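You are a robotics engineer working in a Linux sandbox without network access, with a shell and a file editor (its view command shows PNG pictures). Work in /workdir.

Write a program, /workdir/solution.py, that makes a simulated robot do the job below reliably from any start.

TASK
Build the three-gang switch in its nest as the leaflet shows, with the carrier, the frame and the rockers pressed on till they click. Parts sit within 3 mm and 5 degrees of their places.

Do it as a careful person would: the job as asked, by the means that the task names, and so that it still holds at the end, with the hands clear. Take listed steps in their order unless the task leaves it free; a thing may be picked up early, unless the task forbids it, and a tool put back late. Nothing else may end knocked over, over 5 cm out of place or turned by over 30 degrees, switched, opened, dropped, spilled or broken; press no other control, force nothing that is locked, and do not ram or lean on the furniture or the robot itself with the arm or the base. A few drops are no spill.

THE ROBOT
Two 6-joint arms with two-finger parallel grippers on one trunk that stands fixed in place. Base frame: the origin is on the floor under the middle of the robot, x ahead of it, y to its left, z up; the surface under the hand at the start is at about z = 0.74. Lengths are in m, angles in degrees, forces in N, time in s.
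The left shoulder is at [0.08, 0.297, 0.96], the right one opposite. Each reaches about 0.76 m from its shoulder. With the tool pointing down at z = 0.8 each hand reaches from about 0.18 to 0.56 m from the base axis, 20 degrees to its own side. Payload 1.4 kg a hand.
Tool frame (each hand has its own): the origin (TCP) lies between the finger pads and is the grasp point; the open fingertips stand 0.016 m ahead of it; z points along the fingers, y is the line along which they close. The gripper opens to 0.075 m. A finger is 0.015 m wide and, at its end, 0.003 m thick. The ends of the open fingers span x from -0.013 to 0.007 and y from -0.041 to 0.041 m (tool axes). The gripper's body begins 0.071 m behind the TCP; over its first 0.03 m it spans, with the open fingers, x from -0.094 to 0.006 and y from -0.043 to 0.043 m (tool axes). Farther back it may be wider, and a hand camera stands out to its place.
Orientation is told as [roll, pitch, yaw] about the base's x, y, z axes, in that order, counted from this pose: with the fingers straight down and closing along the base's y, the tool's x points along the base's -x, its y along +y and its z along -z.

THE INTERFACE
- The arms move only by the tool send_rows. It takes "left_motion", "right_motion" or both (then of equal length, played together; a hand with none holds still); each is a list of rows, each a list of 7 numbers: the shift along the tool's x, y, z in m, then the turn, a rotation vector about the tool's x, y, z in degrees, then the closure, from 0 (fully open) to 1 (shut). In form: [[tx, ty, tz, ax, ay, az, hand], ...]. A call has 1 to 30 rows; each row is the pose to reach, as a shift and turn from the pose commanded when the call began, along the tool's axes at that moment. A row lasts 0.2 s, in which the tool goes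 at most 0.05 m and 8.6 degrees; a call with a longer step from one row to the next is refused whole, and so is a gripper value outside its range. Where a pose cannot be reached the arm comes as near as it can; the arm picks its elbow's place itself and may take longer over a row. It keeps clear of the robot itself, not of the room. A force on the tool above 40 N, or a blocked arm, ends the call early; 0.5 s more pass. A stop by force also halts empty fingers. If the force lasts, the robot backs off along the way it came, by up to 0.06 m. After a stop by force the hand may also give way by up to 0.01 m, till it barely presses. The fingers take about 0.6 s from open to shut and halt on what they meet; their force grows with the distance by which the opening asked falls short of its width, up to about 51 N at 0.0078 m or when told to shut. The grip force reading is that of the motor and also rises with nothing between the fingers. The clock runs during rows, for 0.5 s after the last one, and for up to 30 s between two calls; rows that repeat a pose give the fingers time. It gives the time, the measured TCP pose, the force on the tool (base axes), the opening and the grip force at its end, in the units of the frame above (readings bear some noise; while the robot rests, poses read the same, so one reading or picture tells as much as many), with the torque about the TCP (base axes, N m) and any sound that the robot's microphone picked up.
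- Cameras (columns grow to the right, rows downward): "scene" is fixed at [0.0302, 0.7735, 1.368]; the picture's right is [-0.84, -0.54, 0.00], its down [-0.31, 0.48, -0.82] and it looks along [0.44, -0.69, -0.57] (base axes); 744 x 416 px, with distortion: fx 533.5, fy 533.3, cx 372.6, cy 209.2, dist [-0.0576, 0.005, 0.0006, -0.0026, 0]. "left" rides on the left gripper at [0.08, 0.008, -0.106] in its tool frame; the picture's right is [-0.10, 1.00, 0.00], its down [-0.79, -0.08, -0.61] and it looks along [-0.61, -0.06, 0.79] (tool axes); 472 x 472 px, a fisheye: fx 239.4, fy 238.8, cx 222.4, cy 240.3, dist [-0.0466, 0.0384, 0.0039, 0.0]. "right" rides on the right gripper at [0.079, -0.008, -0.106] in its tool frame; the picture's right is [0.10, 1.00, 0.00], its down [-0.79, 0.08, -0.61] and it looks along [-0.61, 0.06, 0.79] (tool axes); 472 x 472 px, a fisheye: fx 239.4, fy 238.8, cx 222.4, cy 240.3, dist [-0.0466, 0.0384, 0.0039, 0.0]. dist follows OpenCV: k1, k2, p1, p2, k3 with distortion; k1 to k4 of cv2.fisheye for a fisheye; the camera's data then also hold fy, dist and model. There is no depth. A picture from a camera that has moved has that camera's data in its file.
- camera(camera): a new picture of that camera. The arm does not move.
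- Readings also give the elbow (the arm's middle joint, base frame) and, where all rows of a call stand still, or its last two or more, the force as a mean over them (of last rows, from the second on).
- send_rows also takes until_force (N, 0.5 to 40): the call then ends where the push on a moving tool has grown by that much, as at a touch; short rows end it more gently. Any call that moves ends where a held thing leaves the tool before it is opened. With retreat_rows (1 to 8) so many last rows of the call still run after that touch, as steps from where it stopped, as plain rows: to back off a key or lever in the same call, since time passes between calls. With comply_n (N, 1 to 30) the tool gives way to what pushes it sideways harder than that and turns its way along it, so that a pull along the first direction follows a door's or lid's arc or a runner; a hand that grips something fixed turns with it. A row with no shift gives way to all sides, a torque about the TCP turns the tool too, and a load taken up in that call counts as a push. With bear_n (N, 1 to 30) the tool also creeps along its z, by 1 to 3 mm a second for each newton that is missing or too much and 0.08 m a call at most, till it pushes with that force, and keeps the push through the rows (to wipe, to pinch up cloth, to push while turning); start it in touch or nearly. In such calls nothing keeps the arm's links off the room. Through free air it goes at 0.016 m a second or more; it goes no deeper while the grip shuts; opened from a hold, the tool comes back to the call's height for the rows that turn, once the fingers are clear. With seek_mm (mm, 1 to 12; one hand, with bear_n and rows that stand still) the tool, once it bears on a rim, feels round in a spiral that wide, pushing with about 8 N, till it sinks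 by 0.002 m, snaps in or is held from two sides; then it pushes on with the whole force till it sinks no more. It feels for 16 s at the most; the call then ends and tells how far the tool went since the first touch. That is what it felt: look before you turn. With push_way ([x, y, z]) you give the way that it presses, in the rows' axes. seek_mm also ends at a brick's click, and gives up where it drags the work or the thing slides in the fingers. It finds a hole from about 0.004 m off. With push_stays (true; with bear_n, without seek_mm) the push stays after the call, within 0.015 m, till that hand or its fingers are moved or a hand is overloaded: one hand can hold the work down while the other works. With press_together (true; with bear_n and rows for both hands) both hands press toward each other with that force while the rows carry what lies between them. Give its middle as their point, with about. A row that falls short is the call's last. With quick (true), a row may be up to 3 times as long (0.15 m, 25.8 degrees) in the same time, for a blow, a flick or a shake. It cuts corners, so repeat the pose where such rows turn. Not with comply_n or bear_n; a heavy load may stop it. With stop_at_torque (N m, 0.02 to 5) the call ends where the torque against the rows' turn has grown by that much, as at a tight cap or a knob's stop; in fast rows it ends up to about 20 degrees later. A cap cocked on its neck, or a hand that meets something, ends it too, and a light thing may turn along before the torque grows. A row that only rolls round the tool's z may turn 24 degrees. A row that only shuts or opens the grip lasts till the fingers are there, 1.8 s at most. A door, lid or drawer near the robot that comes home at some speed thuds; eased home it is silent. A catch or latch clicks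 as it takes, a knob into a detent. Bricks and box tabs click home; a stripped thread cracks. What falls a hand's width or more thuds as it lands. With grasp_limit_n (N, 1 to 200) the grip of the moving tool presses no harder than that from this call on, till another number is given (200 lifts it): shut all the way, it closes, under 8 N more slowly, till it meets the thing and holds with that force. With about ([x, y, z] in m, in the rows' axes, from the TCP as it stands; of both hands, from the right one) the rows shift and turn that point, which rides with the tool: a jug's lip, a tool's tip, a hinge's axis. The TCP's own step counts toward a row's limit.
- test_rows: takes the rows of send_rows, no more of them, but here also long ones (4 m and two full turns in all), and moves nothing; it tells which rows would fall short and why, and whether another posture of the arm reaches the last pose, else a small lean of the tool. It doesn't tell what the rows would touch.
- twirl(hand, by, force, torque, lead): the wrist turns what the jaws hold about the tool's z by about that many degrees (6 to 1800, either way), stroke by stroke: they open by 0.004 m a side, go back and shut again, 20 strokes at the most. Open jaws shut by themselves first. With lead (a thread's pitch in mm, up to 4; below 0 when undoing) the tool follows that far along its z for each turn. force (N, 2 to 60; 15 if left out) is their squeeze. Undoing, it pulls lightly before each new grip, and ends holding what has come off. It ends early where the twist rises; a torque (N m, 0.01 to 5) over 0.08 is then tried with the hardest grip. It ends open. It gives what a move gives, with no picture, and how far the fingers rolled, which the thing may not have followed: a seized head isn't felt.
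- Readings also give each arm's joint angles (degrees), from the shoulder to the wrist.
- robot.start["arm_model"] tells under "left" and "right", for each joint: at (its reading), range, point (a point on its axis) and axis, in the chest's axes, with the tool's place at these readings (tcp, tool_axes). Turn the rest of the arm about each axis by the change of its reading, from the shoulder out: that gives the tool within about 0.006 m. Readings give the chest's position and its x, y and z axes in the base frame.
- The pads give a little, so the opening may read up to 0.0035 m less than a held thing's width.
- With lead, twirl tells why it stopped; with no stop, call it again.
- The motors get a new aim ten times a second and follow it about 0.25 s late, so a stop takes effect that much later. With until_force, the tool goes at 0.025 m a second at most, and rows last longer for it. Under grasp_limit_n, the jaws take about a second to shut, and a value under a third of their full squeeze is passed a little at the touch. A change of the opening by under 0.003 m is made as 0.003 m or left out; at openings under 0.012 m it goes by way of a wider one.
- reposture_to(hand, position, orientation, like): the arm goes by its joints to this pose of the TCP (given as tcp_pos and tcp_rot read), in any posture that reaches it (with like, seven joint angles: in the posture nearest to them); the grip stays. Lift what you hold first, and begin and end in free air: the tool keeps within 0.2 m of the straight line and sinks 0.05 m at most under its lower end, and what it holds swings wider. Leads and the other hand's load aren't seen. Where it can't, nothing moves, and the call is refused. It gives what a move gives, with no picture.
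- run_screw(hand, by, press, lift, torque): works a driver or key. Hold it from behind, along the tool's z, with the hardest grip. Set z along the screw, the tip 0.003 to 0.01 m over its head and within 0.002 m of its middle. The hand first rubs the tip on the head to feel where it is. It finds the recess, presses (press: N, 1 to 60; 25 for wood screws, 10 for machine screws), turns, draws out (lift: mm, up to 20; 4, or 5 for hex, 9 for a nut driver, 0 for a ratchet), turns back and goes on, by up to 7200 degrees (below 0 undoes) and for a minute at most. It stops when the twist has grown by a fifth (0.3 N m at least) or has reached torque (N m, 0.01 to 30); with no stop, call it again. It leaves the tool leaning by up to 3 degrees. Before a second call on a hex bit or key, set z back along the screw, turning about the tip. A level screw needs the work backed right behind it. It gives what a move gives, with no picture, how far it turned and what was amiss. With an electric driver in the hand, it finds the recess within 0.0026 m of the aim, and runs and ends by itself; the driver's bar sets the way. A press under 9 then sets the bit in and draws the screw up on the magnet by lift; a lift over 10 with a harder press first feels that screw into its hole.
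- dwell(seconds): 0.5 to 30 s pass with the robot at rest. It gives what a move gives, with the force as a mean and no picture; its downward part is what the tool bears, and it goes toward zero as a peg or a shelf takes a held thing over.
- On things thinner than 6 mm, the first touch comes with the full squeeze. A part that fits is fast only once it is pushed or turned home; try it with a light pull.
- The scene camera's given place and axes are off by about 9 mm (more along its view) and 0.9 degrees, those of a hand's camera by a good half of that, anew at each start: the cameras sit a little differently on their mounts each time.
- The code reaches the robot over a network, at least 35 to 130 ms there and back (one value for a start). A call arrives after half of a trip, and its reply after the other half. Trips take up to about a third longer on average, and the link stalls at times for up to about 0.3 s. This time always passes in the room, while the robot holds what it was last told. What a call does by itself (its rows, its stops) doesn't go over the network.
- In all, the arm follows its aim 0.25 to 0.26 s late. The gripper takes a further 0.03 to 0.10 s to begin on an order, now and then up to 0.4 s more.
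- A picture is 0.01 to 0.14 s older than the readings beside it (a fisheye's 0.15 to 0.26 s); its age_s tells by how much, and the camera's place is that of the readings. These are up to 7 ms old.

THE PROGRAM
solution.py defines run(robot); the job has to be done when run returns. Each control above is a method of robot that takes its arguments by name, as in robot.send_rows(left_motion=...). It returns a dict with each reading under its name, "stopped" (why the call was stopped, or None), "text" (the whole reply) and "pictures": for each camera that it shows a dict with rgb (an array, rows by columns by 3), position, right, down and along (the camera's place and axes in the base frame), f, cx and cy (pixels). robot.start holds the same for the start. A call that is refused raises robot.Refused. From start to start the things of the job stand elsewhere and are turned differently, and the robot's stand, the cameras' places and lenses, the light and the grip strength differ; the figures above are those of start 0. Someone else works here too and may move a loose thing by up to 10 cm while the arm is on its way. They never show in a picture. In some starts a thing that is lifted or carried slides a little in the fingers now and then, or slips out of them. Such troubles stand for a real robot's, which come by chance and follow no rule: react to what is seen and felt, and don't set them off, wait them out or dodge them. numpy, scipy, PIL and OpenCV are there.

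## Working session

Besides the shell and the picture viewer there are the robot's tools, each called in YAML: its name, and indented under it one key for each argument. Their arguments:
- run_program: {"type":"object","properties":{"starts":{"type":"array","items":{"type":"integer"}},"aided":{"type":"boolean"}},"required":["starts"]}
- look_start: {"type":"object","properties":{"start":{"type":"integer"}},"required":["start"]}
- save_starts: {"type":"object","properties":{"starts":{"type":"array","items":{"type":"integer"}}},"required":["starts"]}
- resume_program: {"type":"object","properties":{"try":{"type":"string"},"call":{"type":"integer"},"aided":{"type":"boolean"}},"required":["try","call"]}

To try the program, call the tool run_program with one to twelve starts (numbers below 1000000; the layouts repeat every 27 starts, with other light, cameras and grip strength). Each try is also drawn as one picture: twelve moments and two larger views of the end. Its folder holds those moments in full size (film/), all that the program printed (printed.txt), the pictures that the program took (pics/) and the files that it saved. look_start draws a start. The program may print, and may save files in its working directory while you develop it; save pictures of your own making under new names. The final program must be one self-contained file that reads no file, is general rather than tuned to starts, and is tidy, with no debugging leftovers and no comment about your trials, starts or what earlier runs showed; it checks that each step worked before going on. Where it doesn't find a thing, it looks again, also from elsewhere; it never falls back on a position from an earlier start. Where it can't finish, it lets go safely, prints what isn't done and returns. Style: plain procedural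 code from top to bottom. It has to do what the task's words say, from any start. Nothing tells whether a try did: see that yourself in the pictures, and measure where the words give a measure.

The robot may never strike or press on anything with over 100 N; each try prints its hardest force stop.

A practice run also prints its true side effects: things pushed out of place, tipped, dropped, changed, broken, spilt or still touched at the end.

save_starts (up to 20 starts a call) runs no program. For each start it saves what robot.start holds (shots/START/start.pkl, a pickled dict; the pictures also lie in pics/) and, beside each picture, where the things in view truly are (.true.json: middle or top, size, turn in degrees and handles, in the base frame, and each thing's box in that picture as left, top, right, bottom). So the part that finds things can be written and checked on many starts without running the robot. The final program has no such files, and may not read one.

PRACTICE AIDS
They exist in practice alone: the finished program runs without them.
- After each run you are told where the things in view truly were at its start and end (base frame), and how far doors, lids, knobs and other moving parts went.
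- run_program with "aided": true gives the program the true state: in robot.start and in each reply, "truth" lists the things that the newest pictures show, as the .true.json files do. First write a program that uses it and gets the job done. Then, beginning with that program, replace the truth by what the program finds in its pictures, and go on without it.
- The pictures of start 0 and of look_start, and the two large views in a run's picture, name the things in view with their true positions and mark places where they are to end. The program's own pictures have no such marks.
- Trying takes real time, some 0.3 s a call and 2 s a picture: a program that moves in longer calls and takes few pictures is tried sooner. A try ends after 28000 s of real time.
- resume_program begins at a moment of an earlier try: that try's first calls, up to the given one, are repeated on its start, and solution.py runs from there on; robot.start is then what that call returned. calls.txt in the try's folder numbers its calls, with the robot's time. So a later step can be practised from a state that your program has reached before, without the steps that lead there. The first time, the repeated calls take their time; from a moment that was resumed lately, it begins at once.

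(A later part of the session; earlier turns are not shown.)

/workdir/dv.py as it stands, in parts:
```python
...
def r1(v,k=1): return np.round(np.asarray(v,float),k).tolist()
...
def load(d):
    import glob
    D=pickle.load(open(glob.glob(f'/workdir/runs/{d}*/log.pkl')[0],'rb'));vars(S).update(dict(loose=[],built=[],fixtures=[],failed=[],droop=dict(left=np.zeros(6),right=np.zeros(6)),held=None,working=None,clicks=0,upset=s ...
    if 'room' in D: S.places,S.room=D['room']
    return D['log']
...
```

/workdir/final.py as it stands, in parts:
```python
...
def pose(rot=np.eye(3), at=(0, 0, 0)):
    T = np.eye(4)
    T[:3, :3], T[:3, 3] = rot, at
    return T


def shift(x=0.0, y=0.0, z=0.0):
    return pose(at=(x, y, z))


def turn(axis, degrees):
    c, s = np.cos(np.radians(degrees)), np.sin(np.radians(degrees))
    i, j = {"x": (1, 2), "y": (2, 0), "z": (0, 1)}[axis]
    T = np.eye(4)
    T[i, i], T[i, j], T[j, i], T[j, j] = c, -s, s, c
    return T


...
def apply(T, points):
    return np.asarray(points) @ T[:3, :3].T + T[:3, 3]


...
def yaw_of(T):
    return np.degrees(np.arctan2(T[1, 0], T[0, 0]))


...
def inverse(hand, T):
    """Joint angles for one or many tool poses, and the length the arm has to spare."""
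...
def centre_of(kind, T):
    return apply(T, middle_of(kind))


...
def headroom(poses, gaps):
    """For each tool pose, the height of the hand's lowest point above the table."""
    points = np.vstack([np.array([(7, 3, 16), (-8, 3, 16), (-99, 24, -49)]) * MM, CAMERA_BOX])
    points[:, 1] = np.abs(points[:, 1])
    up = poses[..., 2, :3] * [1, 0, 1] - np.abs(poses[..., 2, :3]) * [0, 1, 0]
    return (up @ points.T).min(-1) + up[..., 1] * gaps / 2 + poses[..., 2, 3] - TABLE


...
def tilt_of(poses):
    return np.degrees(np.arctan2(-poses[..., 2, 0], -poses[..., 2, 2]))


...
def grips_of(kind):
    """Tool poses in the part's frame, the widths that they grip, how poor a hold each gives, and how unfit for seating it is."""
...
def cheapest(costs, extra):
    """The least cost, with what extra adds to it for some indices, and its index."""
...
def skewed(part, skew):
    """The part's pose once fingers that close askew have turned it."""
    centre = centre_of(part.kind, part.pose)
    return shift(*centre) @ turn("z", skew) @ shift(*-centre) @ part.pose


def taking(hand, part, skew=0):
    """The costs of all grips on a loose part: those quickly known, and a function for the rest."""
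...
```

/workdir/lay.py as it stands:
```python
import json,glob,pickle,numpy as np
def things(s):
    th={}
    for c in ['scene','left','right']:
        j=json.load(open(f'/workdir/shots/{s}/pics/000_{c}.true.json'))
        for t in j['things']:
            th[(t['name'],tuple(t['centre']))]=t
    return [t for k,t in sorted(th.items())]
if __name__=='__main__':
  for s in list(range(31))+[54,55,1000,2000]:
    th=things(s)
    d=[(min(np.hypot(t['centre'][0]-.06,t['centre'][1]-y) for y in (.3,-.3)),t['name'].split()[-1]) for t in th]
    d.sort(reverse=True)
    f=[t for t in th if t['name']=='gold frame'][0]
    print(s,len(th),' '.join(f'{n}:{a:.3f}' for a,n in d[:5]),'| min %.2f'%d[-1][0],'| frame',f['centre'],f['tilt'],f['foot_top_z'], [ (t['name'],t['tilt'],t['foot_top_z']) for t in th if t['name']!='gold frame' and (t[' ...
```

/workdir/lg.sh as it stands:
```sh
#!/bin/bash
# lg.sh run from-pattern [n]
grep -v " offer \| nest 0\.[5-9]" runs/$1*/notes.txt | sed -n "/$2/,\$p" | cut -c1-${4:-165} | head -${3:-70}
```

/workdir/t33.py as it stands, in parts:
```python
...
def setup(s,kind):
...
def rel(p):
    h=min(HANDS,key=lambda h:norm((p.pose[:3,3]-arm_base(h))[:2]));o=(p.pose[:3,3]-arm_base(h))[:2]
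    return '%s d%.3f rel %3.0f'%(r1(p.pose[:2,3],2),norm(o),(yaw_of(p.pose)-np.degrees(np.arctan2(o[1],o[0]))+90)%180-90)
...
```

```bash
cd /workdir; for s in 146 147 152 154 155 157; do ./ev.sh 043_start$s; done | cut -c1-900
```

```text
#### runs/043_start146
bar0 88/38 c.89 [9.3l sk24 t54>] p.83 w-1.1 s.65 laid@102/41 c.81 [2.7l t18] p.89 w-1.1 s.67 f1 !stopped in row 5 (left hand): the held@126/47 =0.0
terminal0 208/75 c.85 [8.3l t57>] p.89 c.84 c.80 [2.5l t9] p.95 w-1.1 s.71 f1 =-0.0
terminal2 245/88 c.86 [10.4l t57>] p.92 c.86 c.78 [9.3r t54>] p.72 c.80 c.88 [13.7l t57] p.91 c.83 c.85 [2.6l t12] p.95 w-1.1 s.74 f1 =-0.0
FAILED 318/111 c.88 [9.8l t57>] p.94 c.86 [NONE] c.86 [11.9l t57>] p.91 c.85 [NONE] c.86 [17.1l t57] p.87 c.86 c.84 [9.2r t54>] p.71 c.74 [8.2r t54>] p.75 c.69^-1.0 c.88 [18.1l t57] p.89 c.86 [NONE] c.86 [20.1l t57] p.91 c.85 c.82 [12.6r t54>] p.65 c.75 c.88 [19.1l t57] p.91 c.86 [NONE] c.86 [23.2l t57] p.92
#### runs/043_start147
terminal0 198/73 c.90 [3.8l t30] p.93 w-1.4 s.71 f4 =0.3
terminal1 254/92 c.79 c.84 [2.6r t12] p.90 w-1.0 s.63 f3 =0.1
lamp0 284/103 c.85 [6.0r sk-12 t24] p.72 c.77 c.79 [5.8l t27>] p.78 w-1.0 s.74 laid@322/111 c.81 [3.2r t6] p.80 w-1.0 s.63 f1 =0.3
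carrier0 359/121 c.90 [2.0r t15] p.94 w-1.2 s.87 !stopped in row 6 (right hand): the hel@368/123 DROPPED@368/123 SURVEY[] c.90 [2.7r t9] p.92 w-1.0 s.87 f1 =1.2 snap20 =-0.2
frame0 537/179 c.87 [4.4r t9] p.85 w-1.2 s.81 f2 =-0.1 snap20 =-0.2
rocker0 581/193 c.87 [4.5r t33] p.82 w-1.0 s.29 f2 =1.8 P28 P32 =0.7
rocker2 631/206 c.93 [2.4r t12] p.88 w-1.0 s.84 f1 =1.5 snap16 =0.2
#### runs/043_start152
bar0 88/38 c.68 c.86 [3.7r t27] p.81 w-0.9 s.68 f13 =inf FOUND0.98@160/63 [5.2r t33>] w-0.9 s.65 laid@172/65 c.83 [2.8r t18] p.92 w-1.2 s.76 f1 =0.1
contact2 230/83 c.92 [5.1l t36] p.86 w-1.2 s.72 f4 laid@269/94 c.85 c.90 [2.3r t12] p.84 w-1.1 s.74 f1 =0.5
terminal0 337/114 c.86 [7.4r t48>] p.83 c.86 [10.0r t48] p.83 w-1.3 s.62 f1 =0.3
terminal2 383/125 c.86 [4.6l t33] p.97 w-1.3 s.75 f3 =0.4
terminal1 413/135 c.70 [3.9l t30] p.95 w-1.3 s.77 f5 =0.3
lamp0 451/148 c.85 [5.7l t24>] p.80 w-1.0 s.73 laid@466/151 c.82 c.80 [3.2r t6] p.83 w-1.0 s.69 f1 =0.2
carrier0 504/163 c.86 [4.5l t33] p.93 w-1.1 s.88 f1 =3.0 snap20 =-0.0
toggle0 547/175 c.66 [6.2r t42] p.76 c.73 [8.2r t42] p.77 c.72 [8.6r sk-24 t42] p.75 w-1.1 s.69 f5 =-0.1
frame0 674/212 c.84 [4.5r t9] p.84 w-1.1 s.78 f1 =0.3 snap24 =-0.9
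rocker0 720/224 c.90 [3.2r t18] p.86 w-0.8 s.83 f1 =1.8 snap24 =0.4
rocker2 761/236 c.92 [2.4r t12] p.79 w-0.8 s.78 f1 =1.2 snap20 =-0.2
rocker1 802/248 c.89 [2.6r t12] p.89 w-0.8 s.84 f1 =1.3 snap20 =-0.1
#### runs/043_start154
bar0 88/38 c.84 [8.9l sk12 t54>] p.69 w-1.0 s.69 !stopped in row 6 (left hand): the held@100/40 DROPPED@100/40 SURVEY[] c.79 c.80 [8.5l sk24 t36] p.77 w-1.0 s.62 f2 =inf FOUND1.01@178/70 [22.8l t-153>] w-1.0 s.68 laid@190/72 c.82 [3.6l t24] p.89 w-1.0 s.69 f1 =-0.1
terminal0 300/107 c.82 [5.5l t42>] p.87 w-0.8 s.63 laid@313/110 c.80 [2.6l t12] p.90 w-1.2 s.68 f2 =-0.0
carrier0 434/147 c.93 [2.5l t21] p.90 w-1.0 s.87 f1 =1.1 snap20 =-0.4
toggle2 500/167 c.69 [6.8r t42] p.31 c.35 [NONE] FOUND0.65@511/172 SURVEY[] c.71^0.4 c.80^0.4 [10.3l t120>] p.78 w-1.2 s.69 laid@567/193 c.74^0.4 [4.8l t30] p.89 w-0.8 s.74 f1 =0.2
frame0 624/211 c.83 [5.7r t18] p.82 w-0.9 s.79 f6 laid@659/222 c.78 [4.7l t12] p.79 w-1.0 s.75 f2 =1.0 snap20 =-0.1
rocker0 712/238 c.81 c.81 [6.6r t54>] p.69 w-0.8 s.50 laid@733/243 c.88 c.90 [2.7l t15] p.88 w-0.8 s.84 f1 =1.3 snap20 =-0.1
rocker2 787/259 c.88 [3.5r t24] p.82 w-0.8 s.77 f1 =1.6 snap24 =0.0
rocker1 828/271 c.93 c.88 [3.2l t21] p.88 w-0.8 s.84 f1 =1.1 snap16 =-0.1
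#### runs/043_start155
contact0 119/48 c.86 [4.0l t33] p.86 w-1.1 s.73 SLID@136/51 f1 =1.1
carrier0 306/105 c.88 [2.4l t18] p.89 w-1.1 s.87 f1 =1.2 snap24 =0.1
toggle0 350/117 c.81 c.70 [13.7r sk-24 t57] p.75 w-1.0 s.70 f16 laid@420/141 c.77^0.4 c.73^0.4 [4.8l t30] p.83 w-1.3 s.73 f1 =0.0
toggle1 488/161 c.68 c.81 [5.5l t39] p.82 c.71 [7.0l t39] p.81 w-1.0 s.72 f14 laid@569/186 c.76 [3.0l t18] p.69 w-0.8 s.67 f1 =0.6
frame0 601/196 c.83 [5.9r t21] p.83 w-1.1 s.77 f2 =0.9 snap24 =-0.6
rocker0 649/209 c.87 [5.3r t36] p.88 w-0.7 s.80 f1 =1.7 snap20 =-0.0
rocker2 694/221 c.86 [3.5l t24] p.86 w-0.9 s.84 f1 =1.5 snap20 =0.5
rocker1 735/233 c.92 c.84 [4.5l sk12 t18] p.84 w-0.7 s.77 f1 =1.2 snap20 =0.1
#### runs/043_start157
contact0 115/47 c.79 [5.2l t36>] p.75 w-1.2 s.66 laid@127/50 c.86 [2.4l t15] p.88 w-1.1 s.74 f1 =1.0
terminal0 210/76 c.70 c.85 [6.1r t54>] p.90 w-1.2 s.73 laid@231/80 c.86 [2.6l t12] p.91 w-1.0 s.65 f2 =-0.1
carrier0 346/115 c.91 [2.4l t18] p.92 w-1.1 s.88 f1 =1.4 snap24 =-0.3
toggle2 414/136 c.45 [NONE] SURVEY[] c.74 [3.1r t21] p.66 w-0.9 s.63 f1 =-0.2
frame0 504/170 c.84 [4.7l t12] p.83 w-1.2 s.75 f3 =1.1 snap20 =-0.0
rocker0 549/184 c.77 [6.0r t36>] p.69 w-0.4 s.52 laid@564/187 c.86 c.87 [2.8l t15] p.82 w-0.8 s.79 f1 =1.6 snap16 =0.2
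rocker2 614/203 c.79 c.90 [5.8r t36] p.88 w-0.8 s.80 f1 =1.3 snap16 =0.7
rocker1 663/216 c.86 [4.5r t33] p.89 w-1.0 s.80 f1 =0.9 snap16 =0.0
```

```bash
cd /workdir; ./lg.sh 043_start146 "done contact1" 75 150; sed -n '120,130p' runs/043_start146/calls.txt | cut -c1-200;  grep -n "^12[0-9]/" runs/043_start146/notes.txt | cut -c1-220
```

```text
== done contact1 call 206 t 515
208/75 close terminal 0.85 [0.698, 0.033] up 1.0 [0.007, 0.001, 0.0]
208/75 PLAN terminal 0 8.3 l sk0 way -90 tilt 57 tip [-0.0, -2.3, 16.5] -> [0.4, 0.06] 135 up 1.0
210/76 pre 0.89 [-3.2 1.0 1.5|0.0 -0.1 -5.2]
215/78 rests [0.88, 0.62, 0.56, 0.59]
215/78 close terminal 0.84 [0.702, 0.033] up 1.0 [0.004, -0.003, -0.001]
217/79 close terminal 0.80 [0.403, 0.137] up 1.0 [-0.002, -0.002, -0.0]
217/79 PLAN terminal 0 2.5 l sk0 way -90 tilt 9 tip [0.0, 2.3, 10.5] 
219/80 pre 0.95 [0.9 0.5 0.1|0.1 -0.0 -5.4]
226/80 off [-0.0, -0.0, 0.4] jump [0.3, -0.0, 0.0] w -1.1
227/81 shut 0.71 [-0.4 0.0 -0.2|-0.0 0.1 0.0]
== held terminal0 call 228 t 584
230/82 held 0.65 0.58 0.74 [0.2 -0.0 0.0|0.0 2.9 -0.0] 
233/83 miss [0.7 1.1 3.3|0.4 -0.2 -0.2]
241/86 after [0.88, 0.87, 0.81, 0.52, 0.46, 0.48, 0.4] warm 0.78 [-0.2 0.1 -0.0|-0.1 -0.3 -0.2]
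241/86 RESULT terminal 0 -0.0 0
== done terminal0 call 241 t 615
245/88 rests [0.9, 0.66, 0.62, 0.6]
245/88 close terminal 0.86 [0.706, 0.03] up 1.0 [-0.001, 0.003, -0.0]
245/88 PLAN terminal 2 10.4 l sk0 way -90 tilt 57 tip [0.0, 0.0, 16.5] -> [0.4, 0.1] 135 up 1.0
247/89 pre 0.92 [-2.8 1.3 1.7|0.1 -0.0 -5.1]
252/91 rests [0.9, 0.65, 0.59, 0.59]
252/91 close terminal 0.86 [0.702, 0.033] up 1.0 [0.003, -0.003, -0.002]
258/93 rests [0.82, 0.53, 0.75, 0.76]
258/93 close terminal 0.78 [0.705, 0.03] up 1.0 [-0.009, 0.001, -0.0]
258/93 PLAN terminal 2 9.3 r sk0 way 0 tilt 54 tip [-6.0, 0.0, 9.0] -> [0.4, 0.04] -30 up 1.0
260/94 pre 0.72 [-0.2 -1.3 -0.3|0.0 0.1 3.3]
276/96 rests [0.84, 0.54, 0.75, 0.78]
276/96 close terminal 0.80 [0.697, 0.029] up 1.0 [-0.001, 0.003, 0.0]
282/98 rests [0.92, 0.62, 0.61, 0.62]
282/98 close terminal 0.88 [0.697, 0.032] up 1.0 [0.008, -0.0, 0.0]
282/98 PLAN terminal 2 13.7 l sk0 way -90 tilt 57 tip [-0.0, -2.3, 16.5] 
284/99 pre 0.91 [-1.7 1.7 1.3|0.0 -0.0 -8.1]
289/101 rests [0.87, 0.61, 0.57, 0.57]
289/101 close terminal 0.83 [0.702, 0.032] up 1.0 [0.005, -0.003, -0.001]
291/102 close terminal 0.85 [0.32, 0.252] up 1.0 [0.0, -0.0, -0.0]
291/102 PLAN terminal 2 2.6 l sk0 way -90 tilt 12 tip [0.0, 2.3, 10.5] 
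294/103 pre 0.95 [-0.1 1.5 -0.1|0.0 0.1 -0.2]
298/103 off [0.0, -0.1, 0.0] jump [0.5, 0.5, -0.0] w -1.1
299/104 shut 0.74 [-1.3 0.1 -0.1|0.0 0.1 -0.0]
== held terminal2 call 300 t 806
303/105 held 0.71 0.61 0.81 [0.1 0.0 0.2|-0.0 5.5 0.0] 
306/106 miss [0.4 1.7 2.9|0.2 -0.3 -0.0]
314/109 after [0.86, 0.84, 0.79, 0.44, 0.44, 0.48, 0.41] warm 0.75 [-0.1 -0.1 -0.0|0.4 -0.4 -0.4]
314/109 RESULT terminal 2 -0.0 0
== done terminal2 call 314 t 840
318/111 rests [0.92, 0.64, 0.53, 0.62]
318/111 close terminal 0.88 [0.706, 0.029] up 1.0 [-0.002, 0.005, -0.0]
318/111 PLAN terminal 1 9.8 l sk0 way -90 tilt 57 tip [0.0, 0.0, 16.5] -> [0.4, 0.1] 135 up 1.0
320/112 pre 0.94 [-3.3 0.8 1.7|0.0 -0.0 -3.8]
325/114 rests [0.9, 0.67, 0.57, 0.58]
325/114 close terminal 0.86 [0.701, 0.033] up 1.0 [0.005, -0.003, -0.002]
325/114 PLAN terminal 1 NONE
329/116 rests [0.9, 0.65, 0.6, 0.59]
329/116 close terminal 0.86 [0.706, 0.03] up 1.0 [-0.002, 0.001, -0.0]
329/116 PLAN terminal 1 11.9 l sk0 way -90 tilt 57 tip [0.0, 0.0, 16.5] -> [0.4, 0.1] 135 up 1.0
331/117 pre 0.91 [-0.3 2.6 2.0|0.1 -0.0 -3.2]
336/119 rests [0.89, 0.63, 0.58, 0.6]
336/119 close terminal 0.85 [0.702, 0.032] up 1.0 [0.004, -0.002, -0.002]
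336/119 PLAN terminal 1 NONE
340/121 rests [0.9, 0.63, 0.6, 0.59]
340/121 close terminal 0.86 [0.706, 0.03] up 1.0 [-0.002, 0.001, -0.0]
340/121 PLAN terminal 1 17.1 l sk0 way -90 tilt 57 tip [0.0, 0.0, 15.0] 
342/122 pre 0.87 [0.4 1.8 0.7|0.0 -0.0 -3.0]
347/124 rests [0.9, 0.65, 0.55, 0.6]
347/124 close terminal 0.86 [0.703, 0.032] up 1.0 [0.001, -0.002, -0.001]
354/126 rests [0.88, 0.48, 0.77, 0.77]
354/126 close terminal 0.84 [0.704, 0.031] up 1.0 [-0.008, -0.0, -0.0]
354/126 PLAN terminal 1 9.2 r sk0 way 0 tilt 54 tip [-6.0, 0.0, 9.0] -> [0.4, 0.02] -30 up 1.0
356/127 pre 0.71 [0.3 -1.2 -0.5|-0.0 0.0 3.9]
370/129 rests [0.78, 0.45, 0.75, 0.74]
370/129 close terminal 0.74 [0.697, 0.03] up 1.0 [-0.01, -0.003, 0.0]
370/129 PLAN terminal 1 8.2 r sk0 way 0 tilt 54 tip [0.0, 0.0, 10.5] -> [0.4, 0.04] -30 up 1.0
372/130 pre 0.75 [11.5 -2.2 -0.8|-0.0 -0.0 3.9]
377/132 rests [0.65, 0.53, 0.68, 0.69]
120 286.1 s camera
121 290.8 s send_rows
122 297.4 s send_rows
123 297.7 s camera
124 299.0 s send_rows
125 300.5 s send_rows
126 302.1 s send_rows
127 302.6 s camera
128 307.8 s send_rows
129 312.0 s send_rows
130 316.2 s send_rows
88:120/46 held 0.67 0.66 0.72 [0.0 0.0 -0.3|0.0 -0.6 -0.1] 
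89:120/46 nest 0.76
90:123/47 nest 0.73
91:123/47 miss [-0.4 1.5 2.2|0.6 -0.5 -0.1]
92:126/47 REPLY stopped in row 5 (left hand): the held thing left the tool; the commanded pose is now the measured one
93:126/47 AT [0.532, 0.084, 0.793] force [1.8, -1.3, -1.9] spare 23.1 rows 6 rise
94:127/48 nest 0.74
```

```bash
cd /workdir; cat > t43.py <<'E'
from t33 import *
L=load('043_start146')
for i in (75,76,78,88,89,93,94,111,112):
    l=L[i];k,T=l['part'];print(i,l['hand'],l['tag'],r1(centre_of(k,T),4),'%.1f'%((yaw_of(T))%180))
S.nest=shift(.518,.08,NEST_TOP)@turn('z',-90);setup(11,'terminal')
p=[p for p in S.loose if p.kind=='terminal' and p.pose[0,3]>.7][0];print(rel(p),yaw_of(p.pose)%180)
for hand in HANDS:
  for skew in SKEWS:
    a,e=taking(hand,p,skew);c,g=cheapest(a,e)
    if g is None: print(hand,skew,'none',a.min());continue
    G=grips_of('terminal').poses[g];T=skewed(p,skew)@G
    print(hand,skew,'%.1f (quick %.1f grip %.1f)'%(c,a[g],grips_of('terminal').costs[g]),'tilt %.0f'%tilt_of(G),r1(apply(G,TIP)*1000),'spare %.1f'%(inverse(hand,T)[1]*1000),'head %.1f'%(headroom(T,.03)*1000))
E
python t43.py
```

```text
75 left look_at [0.7051, 0.034, 0.7493] 41.0
76 left hover [0.702, 0.0327, 0.7509] 35.8
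78 left look_at [0.7061, 0.0302, 0.7495] 38.9
88 left look_at [0.7049, 0.0336, 0.7494] 38.5
89 left hover [0.702, 0.0328, 0.7511] 33.4
93 right look_at [0.6965, 0.0305, 0.749] 32.2
94 right hover [0.697, 0.0294, 0.7487] 35.5
111 left look_at [0.7044, 0.0341, 0.7494] 38.9
112 left hover [0.7014, 0.0327, 0.7512] 35.1
[0.7, 0.04] d0.695 rel  59 37.0
left 0 none inf
left 12 7.7 (quick 6.8 grip 3.8) tilt 51 [-0.0, -4.7, 10.5] spare 7.4 head 5.1
left -12 none inf
left 24 none 4.964248467673816
left -24 none inf
left 36 none 6.148502601477134
left -36 none 6.845793175365554
right 0 none inf
right 12 none inf
right -12 none inf
right 24 none inf
right -24 none inf
right 36 none inf
right -36 none inf
```

```bash
cd /workdir; ./lg.sh 043_start152 "== ready" 48 130; ./lg.sh 043_start155 "done toggle2" 45 130; cat t35.py | head -30
```

```text
== ready call 86 t 194
88/38 close bar 0.68 [0.308, 0.226] up 1.0 [0.002, 0.002, -0.0]
92/39 close bar 0.86 [0.31, 0.228] up 1.0 [0.006, 0.005, 0.001]
92/39 PLAN bar 0 3.7 r sk0 way 0 tilt 27 tip [2.7, 0.0, 12.0] 
94/40 pre 0.81 [1.4 2.2 1.8|0.0 -0.6 -0.8]
104/40 off [-0.9, -1.0, -3.2] jump [0.7, 0.3, -0.7] w -0.9
105/41 shut 0.68 [1.2 0.4 -1.3|0.1 -0.1 0.2]
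== held bar0 call 106 t 260
108/42 held 0.49 0.53 0.59 [0.9 -0.1 -1.7|-0.0 -0.2 0.1] 
111/43 miss [-1.9 -0.1 6.4|0.6 0.5 0.0]
113/44 miss [1.5 -0.8 6.7|0.1 0.3 -0.2]
115/45 miss [1.2 -3.7 6.0|-0.8 0.0 0.0]
117/46 miss [-1.3 -4.1 6.2|-1.3 0.3 0.1]
120/47 held 0.49 0.37 0.55 [0.5 -0.1 -2.9|-0.0 -1.0 0.0] 
123/48 miss [-2.6 -2.6 6.5|-0.6 0.5 -0.3]
125/49 miss [1.8 -4.4 5.5|-1.7 -0.0 -0.2]
127/50 miss [-2.0 5.5 5.1|-0.3 -0.1 -0.3]
129/51 miss [-0.8 2.9 6.1|-0.6 0.4 -0.3]
132/52 held 0.49 0.44 0.53 [0.1 -0.0 -3.2|-0.0 -1.4 0.0] 
135/53 miss [0.7 -3.7 4.8|0.1 0.3 0.1]
137/54 miss [0.9 -3.8 4.5|-0.7 0.2 0.4]
140/55 held 0.49 0.44 0.54 [0.0 0.0 -3.6|-0.0 -0.9 0.1] 
143/56 miss [-2.4 5.8 4.7|0.6 0.8 -0.0]
145/57 miss [-2.5 2.7 5.5|0.9 1.1 -0.2]
147/58 miss [-2.0 2.7 5.3|1.2 1.0 -0.1]
155/61 after [0.34, 0.3, 0.32, 0.34, 0.34, 0.32, 0.3] warm 0.39 [-0.1 -0.1 -2.0|0.3 0.0 0.0]
155/61 RESULT bar 0 inf 0
160/63 FOUND bar [0.95, 0.98, 0.95, 0.96] [5.9, 7.8, 9.1] up 1.00
160/63 PLAN bar 0 5.2 r sk0 way 180 tilt 33 tip [-2.7, 0.0, 9.0] -> [0.38, -0.08] 165 up 1.0
166/63 off [-0.0, -0.5, -0.3] jump [0.3, -0.0, 0.1] w -0.9
167/64 shut 0.65 [1.6 0.0 -1.2|-0.1 -0.1 0.2]
171/65 held 0.71 0.70 0.72 [0.2 -0.0 -0.2|-0.0 0.4 0.0] 
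172/65 laid [-1.7 -3.6 3.0|-0.8 -0.0 -0.0]
179/67 rests [0.87, 0.44, 0.68]
179/67 close bar 0.83 [0.383, -0.077] up 1.0 [0.003, -0.0, -0.0]
179/67 PLAN bar 0 2.8 r sk0 way 180 tilt 18 tip [-2.7, 0.0, 12.0] 
182/68 pre 0.92 [1.0 0.4 0.2|0.1 -0.1 0.6]
188/68 off [0.2, 0.2, -0.1] jump [-0.1, 0.2, 0.1] w -1.2
189/69 shut 0.76 [1.4 0.0 -0.9|-0.1 -0.0 -0.1]
== held bar0 call 190 t 526
193/70 held 0.74 0.75 0.74 [0.1 -0.0 -0.2|0.0 0.2 0.1] 
196/71 miss [0.3 -0.6 1.3|-1.1 -0.2 0.1]
204/74 after [0.72, 0.71, 0.63, 0.41, 0.4, 0.39, 0.37] warm 0.88 [-0.3 -0.2 0.1|0.5 0.2 -0.1]
204/74 RESULT bar 0 0.1 0
== done bar0 call 204 t 563
206/75 close contact 0.91 [0.564, -0.197] up 1.0 [0.001, 0.001, -0.0]
206/75 PLAN contact 0 2.5 r sk0 way -90 tilt 21 tip [-0.0, -2.8, 12.0] 
208/76 pre 0.89 [0.1 0.9 -0.3|-0.0 -0.1 0.8]
== done toggle2 call 486 t 1335
488/161 close toggle 0.68 [0.619, -0.013] up 1.0 [0.001, -0.003, -0.001]
491/162 close toggle 0.81 [0.621, -0.017] up 1.0 [-0.001, -0.001, 0.0]
491/162 PLAN toggle 1 5.5 l sk0 way 180 tilt 39 tip [-4.7, 0.0, 23.0] 
493/163 pre 0.82 [-1.3 0.3 0.8|-0.1 -0.1 0.7]
506/165 rests [0.75, 0.5, 0.43, 0.45, 0.39, 0.35]
506/165 close toggle 0.71 [0.62, -0.019] up 1.0 [-0.0, -0.001, -0.001]
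506/165 PLAN toggle 1 7.0 l sk0 way 180 tilt 39 tip [-4.7, 0.0, 23.0] 
508/166 pre 0.81 [0.5 -1.1 -0.2|-0.2 -0.0 0.0]
518/166 off [-0.8, 0.8, -3.4] jump [-0.1, -0.1, -0.2] w -1.0
519/167 shut 0.72 [0.1 0.3 -1.8|0.0 0.0 0.0]
== held toggle1 call 520 t 1459
523/168 held 0.67 0.68 0.75 [-2.3 -0.1 4.4|-0.0 -18.0 0.0] 
526/169 miss [0.3 -3.6 5.5|-0.3 -0.5 0.3]
528/170 miss [1.9 0.7 5.6|0.4 -0.0 0.0]
530/171 miss [-0.4 5.6 5.6|0.4 -0.2 -0.4]
532/172 miss [-0.5 -4.4 5.9|-0.2 -0.1 0.1]
535/173 held 0.67 0.61 0.65 [-0.5 -0.0 2.3|-0.0 -18.7 -0.0] 
538/174 miss [0.9 -3.8 5.2|0.2 -0.3 0.3]
540/175 miss [1.9 -3.5 5.8|0.1 -0.2 0.2]
543/176 held 0.67 0.60 0.65 [1.3 0.0 -1.9|-0.0 -0.1 0.0] 
546/177 miss [0.2 -4.4 6.0|-0.8 -0.1 0.4]
548/178 miss [0.8 5.6 5.6|0.2 0.0 0.2]
550/179 miss [0.4 -5.0 5.4|-0.6 -0.2 0.1]
552/180 miss [1.4 -5.1 5.7|-1.8 -0.3 0.4]
555/181 held 0.67 0.59 0.59 [0.1 0.1 -0.2|-0.0 0.0 0.0] 
558/182 miss [0.3 3.0 5.7|-0.0 -0.4 0.5]
560/183 miss [-1.0 -0.2 6.2|-1.4 0.3 0.0]
560/183 anchored -1.0
562/184 miss [-0.6 3.6 5.1|-0.8 -0.2 0.1]
564/185 miss [-0.1 -1.5 4.9|0.2 -0.3 0.2]
568/186 held 0.67 0.57 0.67 [1.3 -0.0 -2.1|0.0 -0.2 0.0] 
569/186 laid [-0.6 -1.7 -0.2|-0.3 -0.0 0.0]
576/188 rests [0.8, 0.62, 0.43, 0.46, 0.37, 0.51]
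576/188 close toggle 0.76 [0.402, 0.06] up 1.0 [-0.001, 0.002, -0.0]
576/188 PLAN toggle 1 3.0 l sk0 way 180 tilt 18 tip [0.0, 0.0, 21.5] 
578/189 pre 0.69 [0.2 0.7 -0.4|0.0 -0.0 0.3]
582/189 off [0.5, -0.2, 0.4] jump [-0.4, -0.1, 0.0] w -0.8
583/190 shut 0.67 [-1.3 0.0 0.8|-0.0 0.1 -0.0]
== held toggle1 call 584 t 1646
587/191 held 0.56 0.40 0.44 [0.1 -0.1 3.0|0.0 -14.1 0.0] 
590/192 miss [-0.4 -0.8 0.2|0.1 -0.1 0.2]
598/195 after [0.85, 0.87, 0.86, 0.39, 0.34, 0.34, 0.29] warm 0.00 [-0.1 -0.1 0.6|-0.1 -0.4 0.1]
598/195 RESULT toggle 1 0.6 0
== done toggle1 call 598 t 1683
from dv import *
from lib4 import *
from dims import NAME
import glob
NEST={}
out={}
for d in sorted(glob.glob('runs/'+sys.argv[1]+'*')):
    L=load(d[5:]);car=[t for l in L for t in (l['truth'] or []) if t['name']=='toggle carrier' and abs(t['centre'][2]-.769)<.001]
    if not car: continue
    nt=shift(*car[-1]['centre'][:2],NEST_TOP)@turn('z',-90)
    print(d[5:],'nest err',r1((S.nest-nt)[:2,3]/MM),'%.1f'%(yaw_of(S.nest)+90),end=' ');row=[]
    for i,l in enumerate(L):
        if l['tag'] in('put_on','work_in') and L[i-1]['tag']=='note_grip' and 'nest' in l and l['truth']:
            kind,T=L[i-1]['part'];held=inv(L[i-1]['pose'])@T
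            c=centre_of(kind,inv(l['nest'])@l['pose']@held)
            tr=min((apply(inv(nt),t['centre']) for t in l['truth'] if t['name']==NAME[kind]),key=lambda p:norm(p-c),default=None)
            if tr is not None:
                e=(c-tr)/MM;row.append('%s%s'%(kind[:3],r1(e)));out.setdefault(kind,[]).append(e)
    print(' '.join(row).replace(', ',' '))
for k,v in out.items(): print(k,len(v),'mean',r1(np.mean(v,0)),'sd',r1(np.std(v,0)),'max',r1(np.abs(v).max(0)))
```

```bash
cd /workdir; ./lg.sh 043_start147 "done frame0" 40 170; ./lg.sh 043_start154 "done toggle0" 22 150
```

```text
== done frame0 call 577 t 1548
581/193 rests [0.91, 0.45, 0.68]
581/193 close rocker 0.87 [0.614, -0.035] up 1.0 [0.006, -0.003, 0.0]
581/193 PLAN rocker 0 4.5 r sk0 way 0 tilt 33 tip [4.1, 0.0, 7.5] 
584/194 pre 0.82 [1.8 -1.5 0.7|-0.0 -0.1 -0.4]
592/194 off [-0.5, 0.4, -1.6] jump [0.0, 0.0, 0.0] w -1.0
593/195 shut 0.29 [-0.1 -0.0 -0.0|-0.0 0.0 0.0]
== held rocker0 call 594 t 1601
597/196 held 0.19 0.34 0.80 [1.0 0.2 0.1|-0.0 -1.8 0.0] 
601/197 miss [-0.4 2.6 6.0|0.4 -0.4 -0.3]
603/198 miss [1.8 -0.8 1.9|0.1 -0.1 0.0]
611/201 after [0.71, 0.72, 0.72, 0.39, 0.32, 0.29, 0.25] warm 0.03 [-0.1 -0.3 1.8|-0.4 0.4 -0.1]
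611/201 RESULT rocker 0 1.8 0
615/202 REPLY heard: snap
616/202 press 8 [6.0, 2.0, 7.0] [-1.0 0.8 1.9|-0.4 -0.6 0.1] 
617/202 press 12 [5.0, 2.0, 10.0] [-1.1 1.5 3.1|-0.7 -1.0 0.1] 
618/202 press 16 [-5.0, -2.0, 12.0] [-0.8 2.2 4.5|-0.9 -1.0 0.1] 
619/202 press 20 [-3.0, -2.0, 17.0] [-1.2 2.8 5.5|-1.2 -1.1 0.3] 
620/202 press 24 [-2.0, -2.0, 20.0] [-1.5 3.2 6.6|-1.3 -1.7 0.3] 
621/202 press 28 [-4.0, -2.0, 24.0] [-1.0 4.3 8.3|-2.1 -1.8 0.5] 
622/202 press 32 [1.0, -1.0, 28.0] [-0.8 5.4 10.5|-2.6 -2.3 0.7] 
629/205 after [0.64, 0.63, 0.57, 0.35, 0.33, 0.22, 0.24] warm 0.02 [-0.1 0.0 0.7|-0.8 0.7 -1.6]
629/205 RESULT rocker 0 0.7 1
== done rocker0 call 629 t 1684
631/206 close rocker 0.93 [0.511, -0.205] up 1.0 [0.002, 0.002, -0.0]
631/206 PLAN rocker 2 2.4 r sk0 way 0 tilt 12 tip [0.0, 0.0, 6.0] 
634/207 pre 0.88 [1.2 0.5 0.1|0.0 -0.0 -0.2]
638/207 off [-0.1, -0.0, -0.3] jump [-0.8, 0.0, 0.8] w -1.0
639/208 shut 0.84 [0.6 -0.0 0.0|-0.0 -0.1 0.0]
== held rocker2 call 640 t 1714
642/209 held 0.84 0.81 0.81 [-0.0 -0.1 0.0|0.0 -0.0 -0.0] 
646/210 miss [-0.3 -0.8 2.2|-0.4 0.8 -0.3]
654/213 after [0.74, 0.74, 0.73, 0.45, 0.41, 0.35, 0.25] warm 0.02 [-0.0 -0.3 1.5|-0.3 0.1 -1.4]
654/213 RESULT rocker 2 1.5 0
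659/214 press 8 [-6.0, -3.0, 5.0] [-2.6 0.3 1.4|-0.3 -0.8 0.2] 
660/214 press 12 [5.0, 1.0, 11.0] [-3.3 0.1 2.7|-0.4 -1.4 0.3] 
661/214 REPLY heard: snap
661/214 press 16 [2.0, 0.0, 14.0] [-4.0 0.8 4.5|-0.6 -1.6 0.3] heard: snap
668/217 after [0.71, 0.68, 0.67, 0.34, 0.35, 0.25, 0.25] warm 0.02 [-0.2 0.2 0.2|-0.1 -0.6 -2.7]
668/217 RESULT rocker 2 0.2 1
== done toggle0 call 497 t 1340
500/167 close toggle 0.69 [0.674, -0.101] up 1.0 [0.004, 0.003, -0.0]
500/167 PLAN toggle 2 6.8 r sk0 way -90 tilt 42 tip [0.0, 0.0, 23.0] 
502/168 pre 0.31 [-26.9 -81.4 0.1|-0.0 0.0 -0.0]
506/170 rests [0.39, 0.33, 0.33, 0.35, 0.34, 0.23]
506/170 close toggle 0.35 [0.678, -0.098] up 1.0 [0.085, -0.011, 0.0]
506/170 PLAN toggle 2 NONE
511/172 FOUND toggle [0.6, 0.59, 0.58, 0.65] [53.5, 62.5, 24.2] up 0.62
540/186 SURVEY []
544/188 rests [0.24, 0.47, 0.75, 0.44, 0.5, 0.41]
544/188 close toggle 0.71 [0.626, -0.051] up 0.4 [0.002, -0.001, -0.0]
549/190 rests [0.41, 0.7, 0.84, 0.6, 0.69, 0.4]
549/190 close toggle 0.80 [0.627, -0.053] up 0.4 [0.002, 0.001, 0.0]
549/190 PLAN toggle 2 10.3 l sk0 way -90 tilt 120 tip [-0.0, -8.0, 24.5] -> [0.32, 0.19] 180 up 0.4
551/191 pre 0.78 [-0.4 -0.1 1.1|-0.0 0.8 -0.4]
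561/191 off [-0.9, 0.4, 0.5] jump [0.3, 0.3, 0.1] w -1.2
562/192 shut 0.69 [-0.3 -0.1 -0.0|-0.1 -0.0 -0.1]
566/193 held 0.69 0.79 0.83 [-0.0 0.3 -0.3|0.1 -0.5 0.0] 
567/193 laid [-3.0 -0.2 -2.4|-0.3 0.4 0.8]
574/195 rests [0.35, 0.63, 0.78, 0.6, 0.64, 0.35]
574/195 close toggle 0.74 [0.323, 0.182] up 0.4 [0.001, 0.001, -0.0]
574/195 PLAN toggle 2 4.8 l sk0 way 90 tilt 30 tip [0.0, 0.0, 21.5] 
```

```bash
cd /workdir; cat > t44.py <<'E'
import glob,sys,re,collections
rows=[]
for f in sorted(sum([glob.glob('runs/%s*/notes.txt'%r) for r in sys.argv[1:]],[])):
    cur=None
    for l in open(f):
        w=l.split()
        if len(w)<2: continue
        if w[1]=='PLAN' and 'tilt' in w: plan=(w[2],int(w[w.index('tilt')+1]),w[5],float(w[4]))
        if w[0]=='==' and w[1]=='held': cur=[f[5:-10],plan,0,None];last=None
        if cur and w[1]=='miss' and w[0]!=last: cur[2]+=1;last=w[0]
        if cur and w[1] in('RESULT','laid','DROPPED'):
            cur[3]='ok' if w[1]=='RESULT' and w[4]!='inf' else w[1];rows.append(cur);cur=None
B=collections.defaultdict(list)
for r in rows: B[min(max(r[1][1],10)//8,5)*8].append(r)
for b in sorted(B): print(b,len(B[b]),'mean %.1f'%(sum(r[2] for r in B[b])/len(B[b])),' '.join('%s%d%s'%(r[1][0][:3],r[2],'' if r[3]=='ok' else '!') for r in B[b] if r[2]>2 or r[3]!='ok'))
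K=collections.defaultdict(list)
for r in rows: K[r[1][0]].append(r)
for k in K: print(k,len(K[k]),'mean %.1f'%(sum(r[2] for r in K[k])/len(K[k])),'fail',sum(r[3]!='ok' for r in K[k]))
E
python t44.py 040 043
```

```text
8 78 mean 1.2 fra0! ter3 fra0! con3 ter3 fra3
16 56 mean 1.4 ter3 car3 lam5 fra6!
24 37 mean 2.3 lam3 tog3 bar5 tog12! ter3 ter4 bar13! ter5
32 33 mean 1.5 bar2! ter0! con0! ter0! bar0! ter0! con0! con4! ter3 bar2! tog14!
40 18 mean 2.8 ter0! roc0! ter0! tog6! ter0! tog5 tog0! bar11! ter0! tog5 tog16!
bar 18 mean 2.7 fail 5
contact 42 mean 1.2 fail 3
terminal 45 mean 1.4 fail 7
lamp 12 mean 1.7 fail 0
carrier 12 mean 1.2 fail 0
toggle 41 mean 2.4 fail 5
frame 15 mean 1.7 fail 3
rocker 37 mean 1.0 fail 1
```

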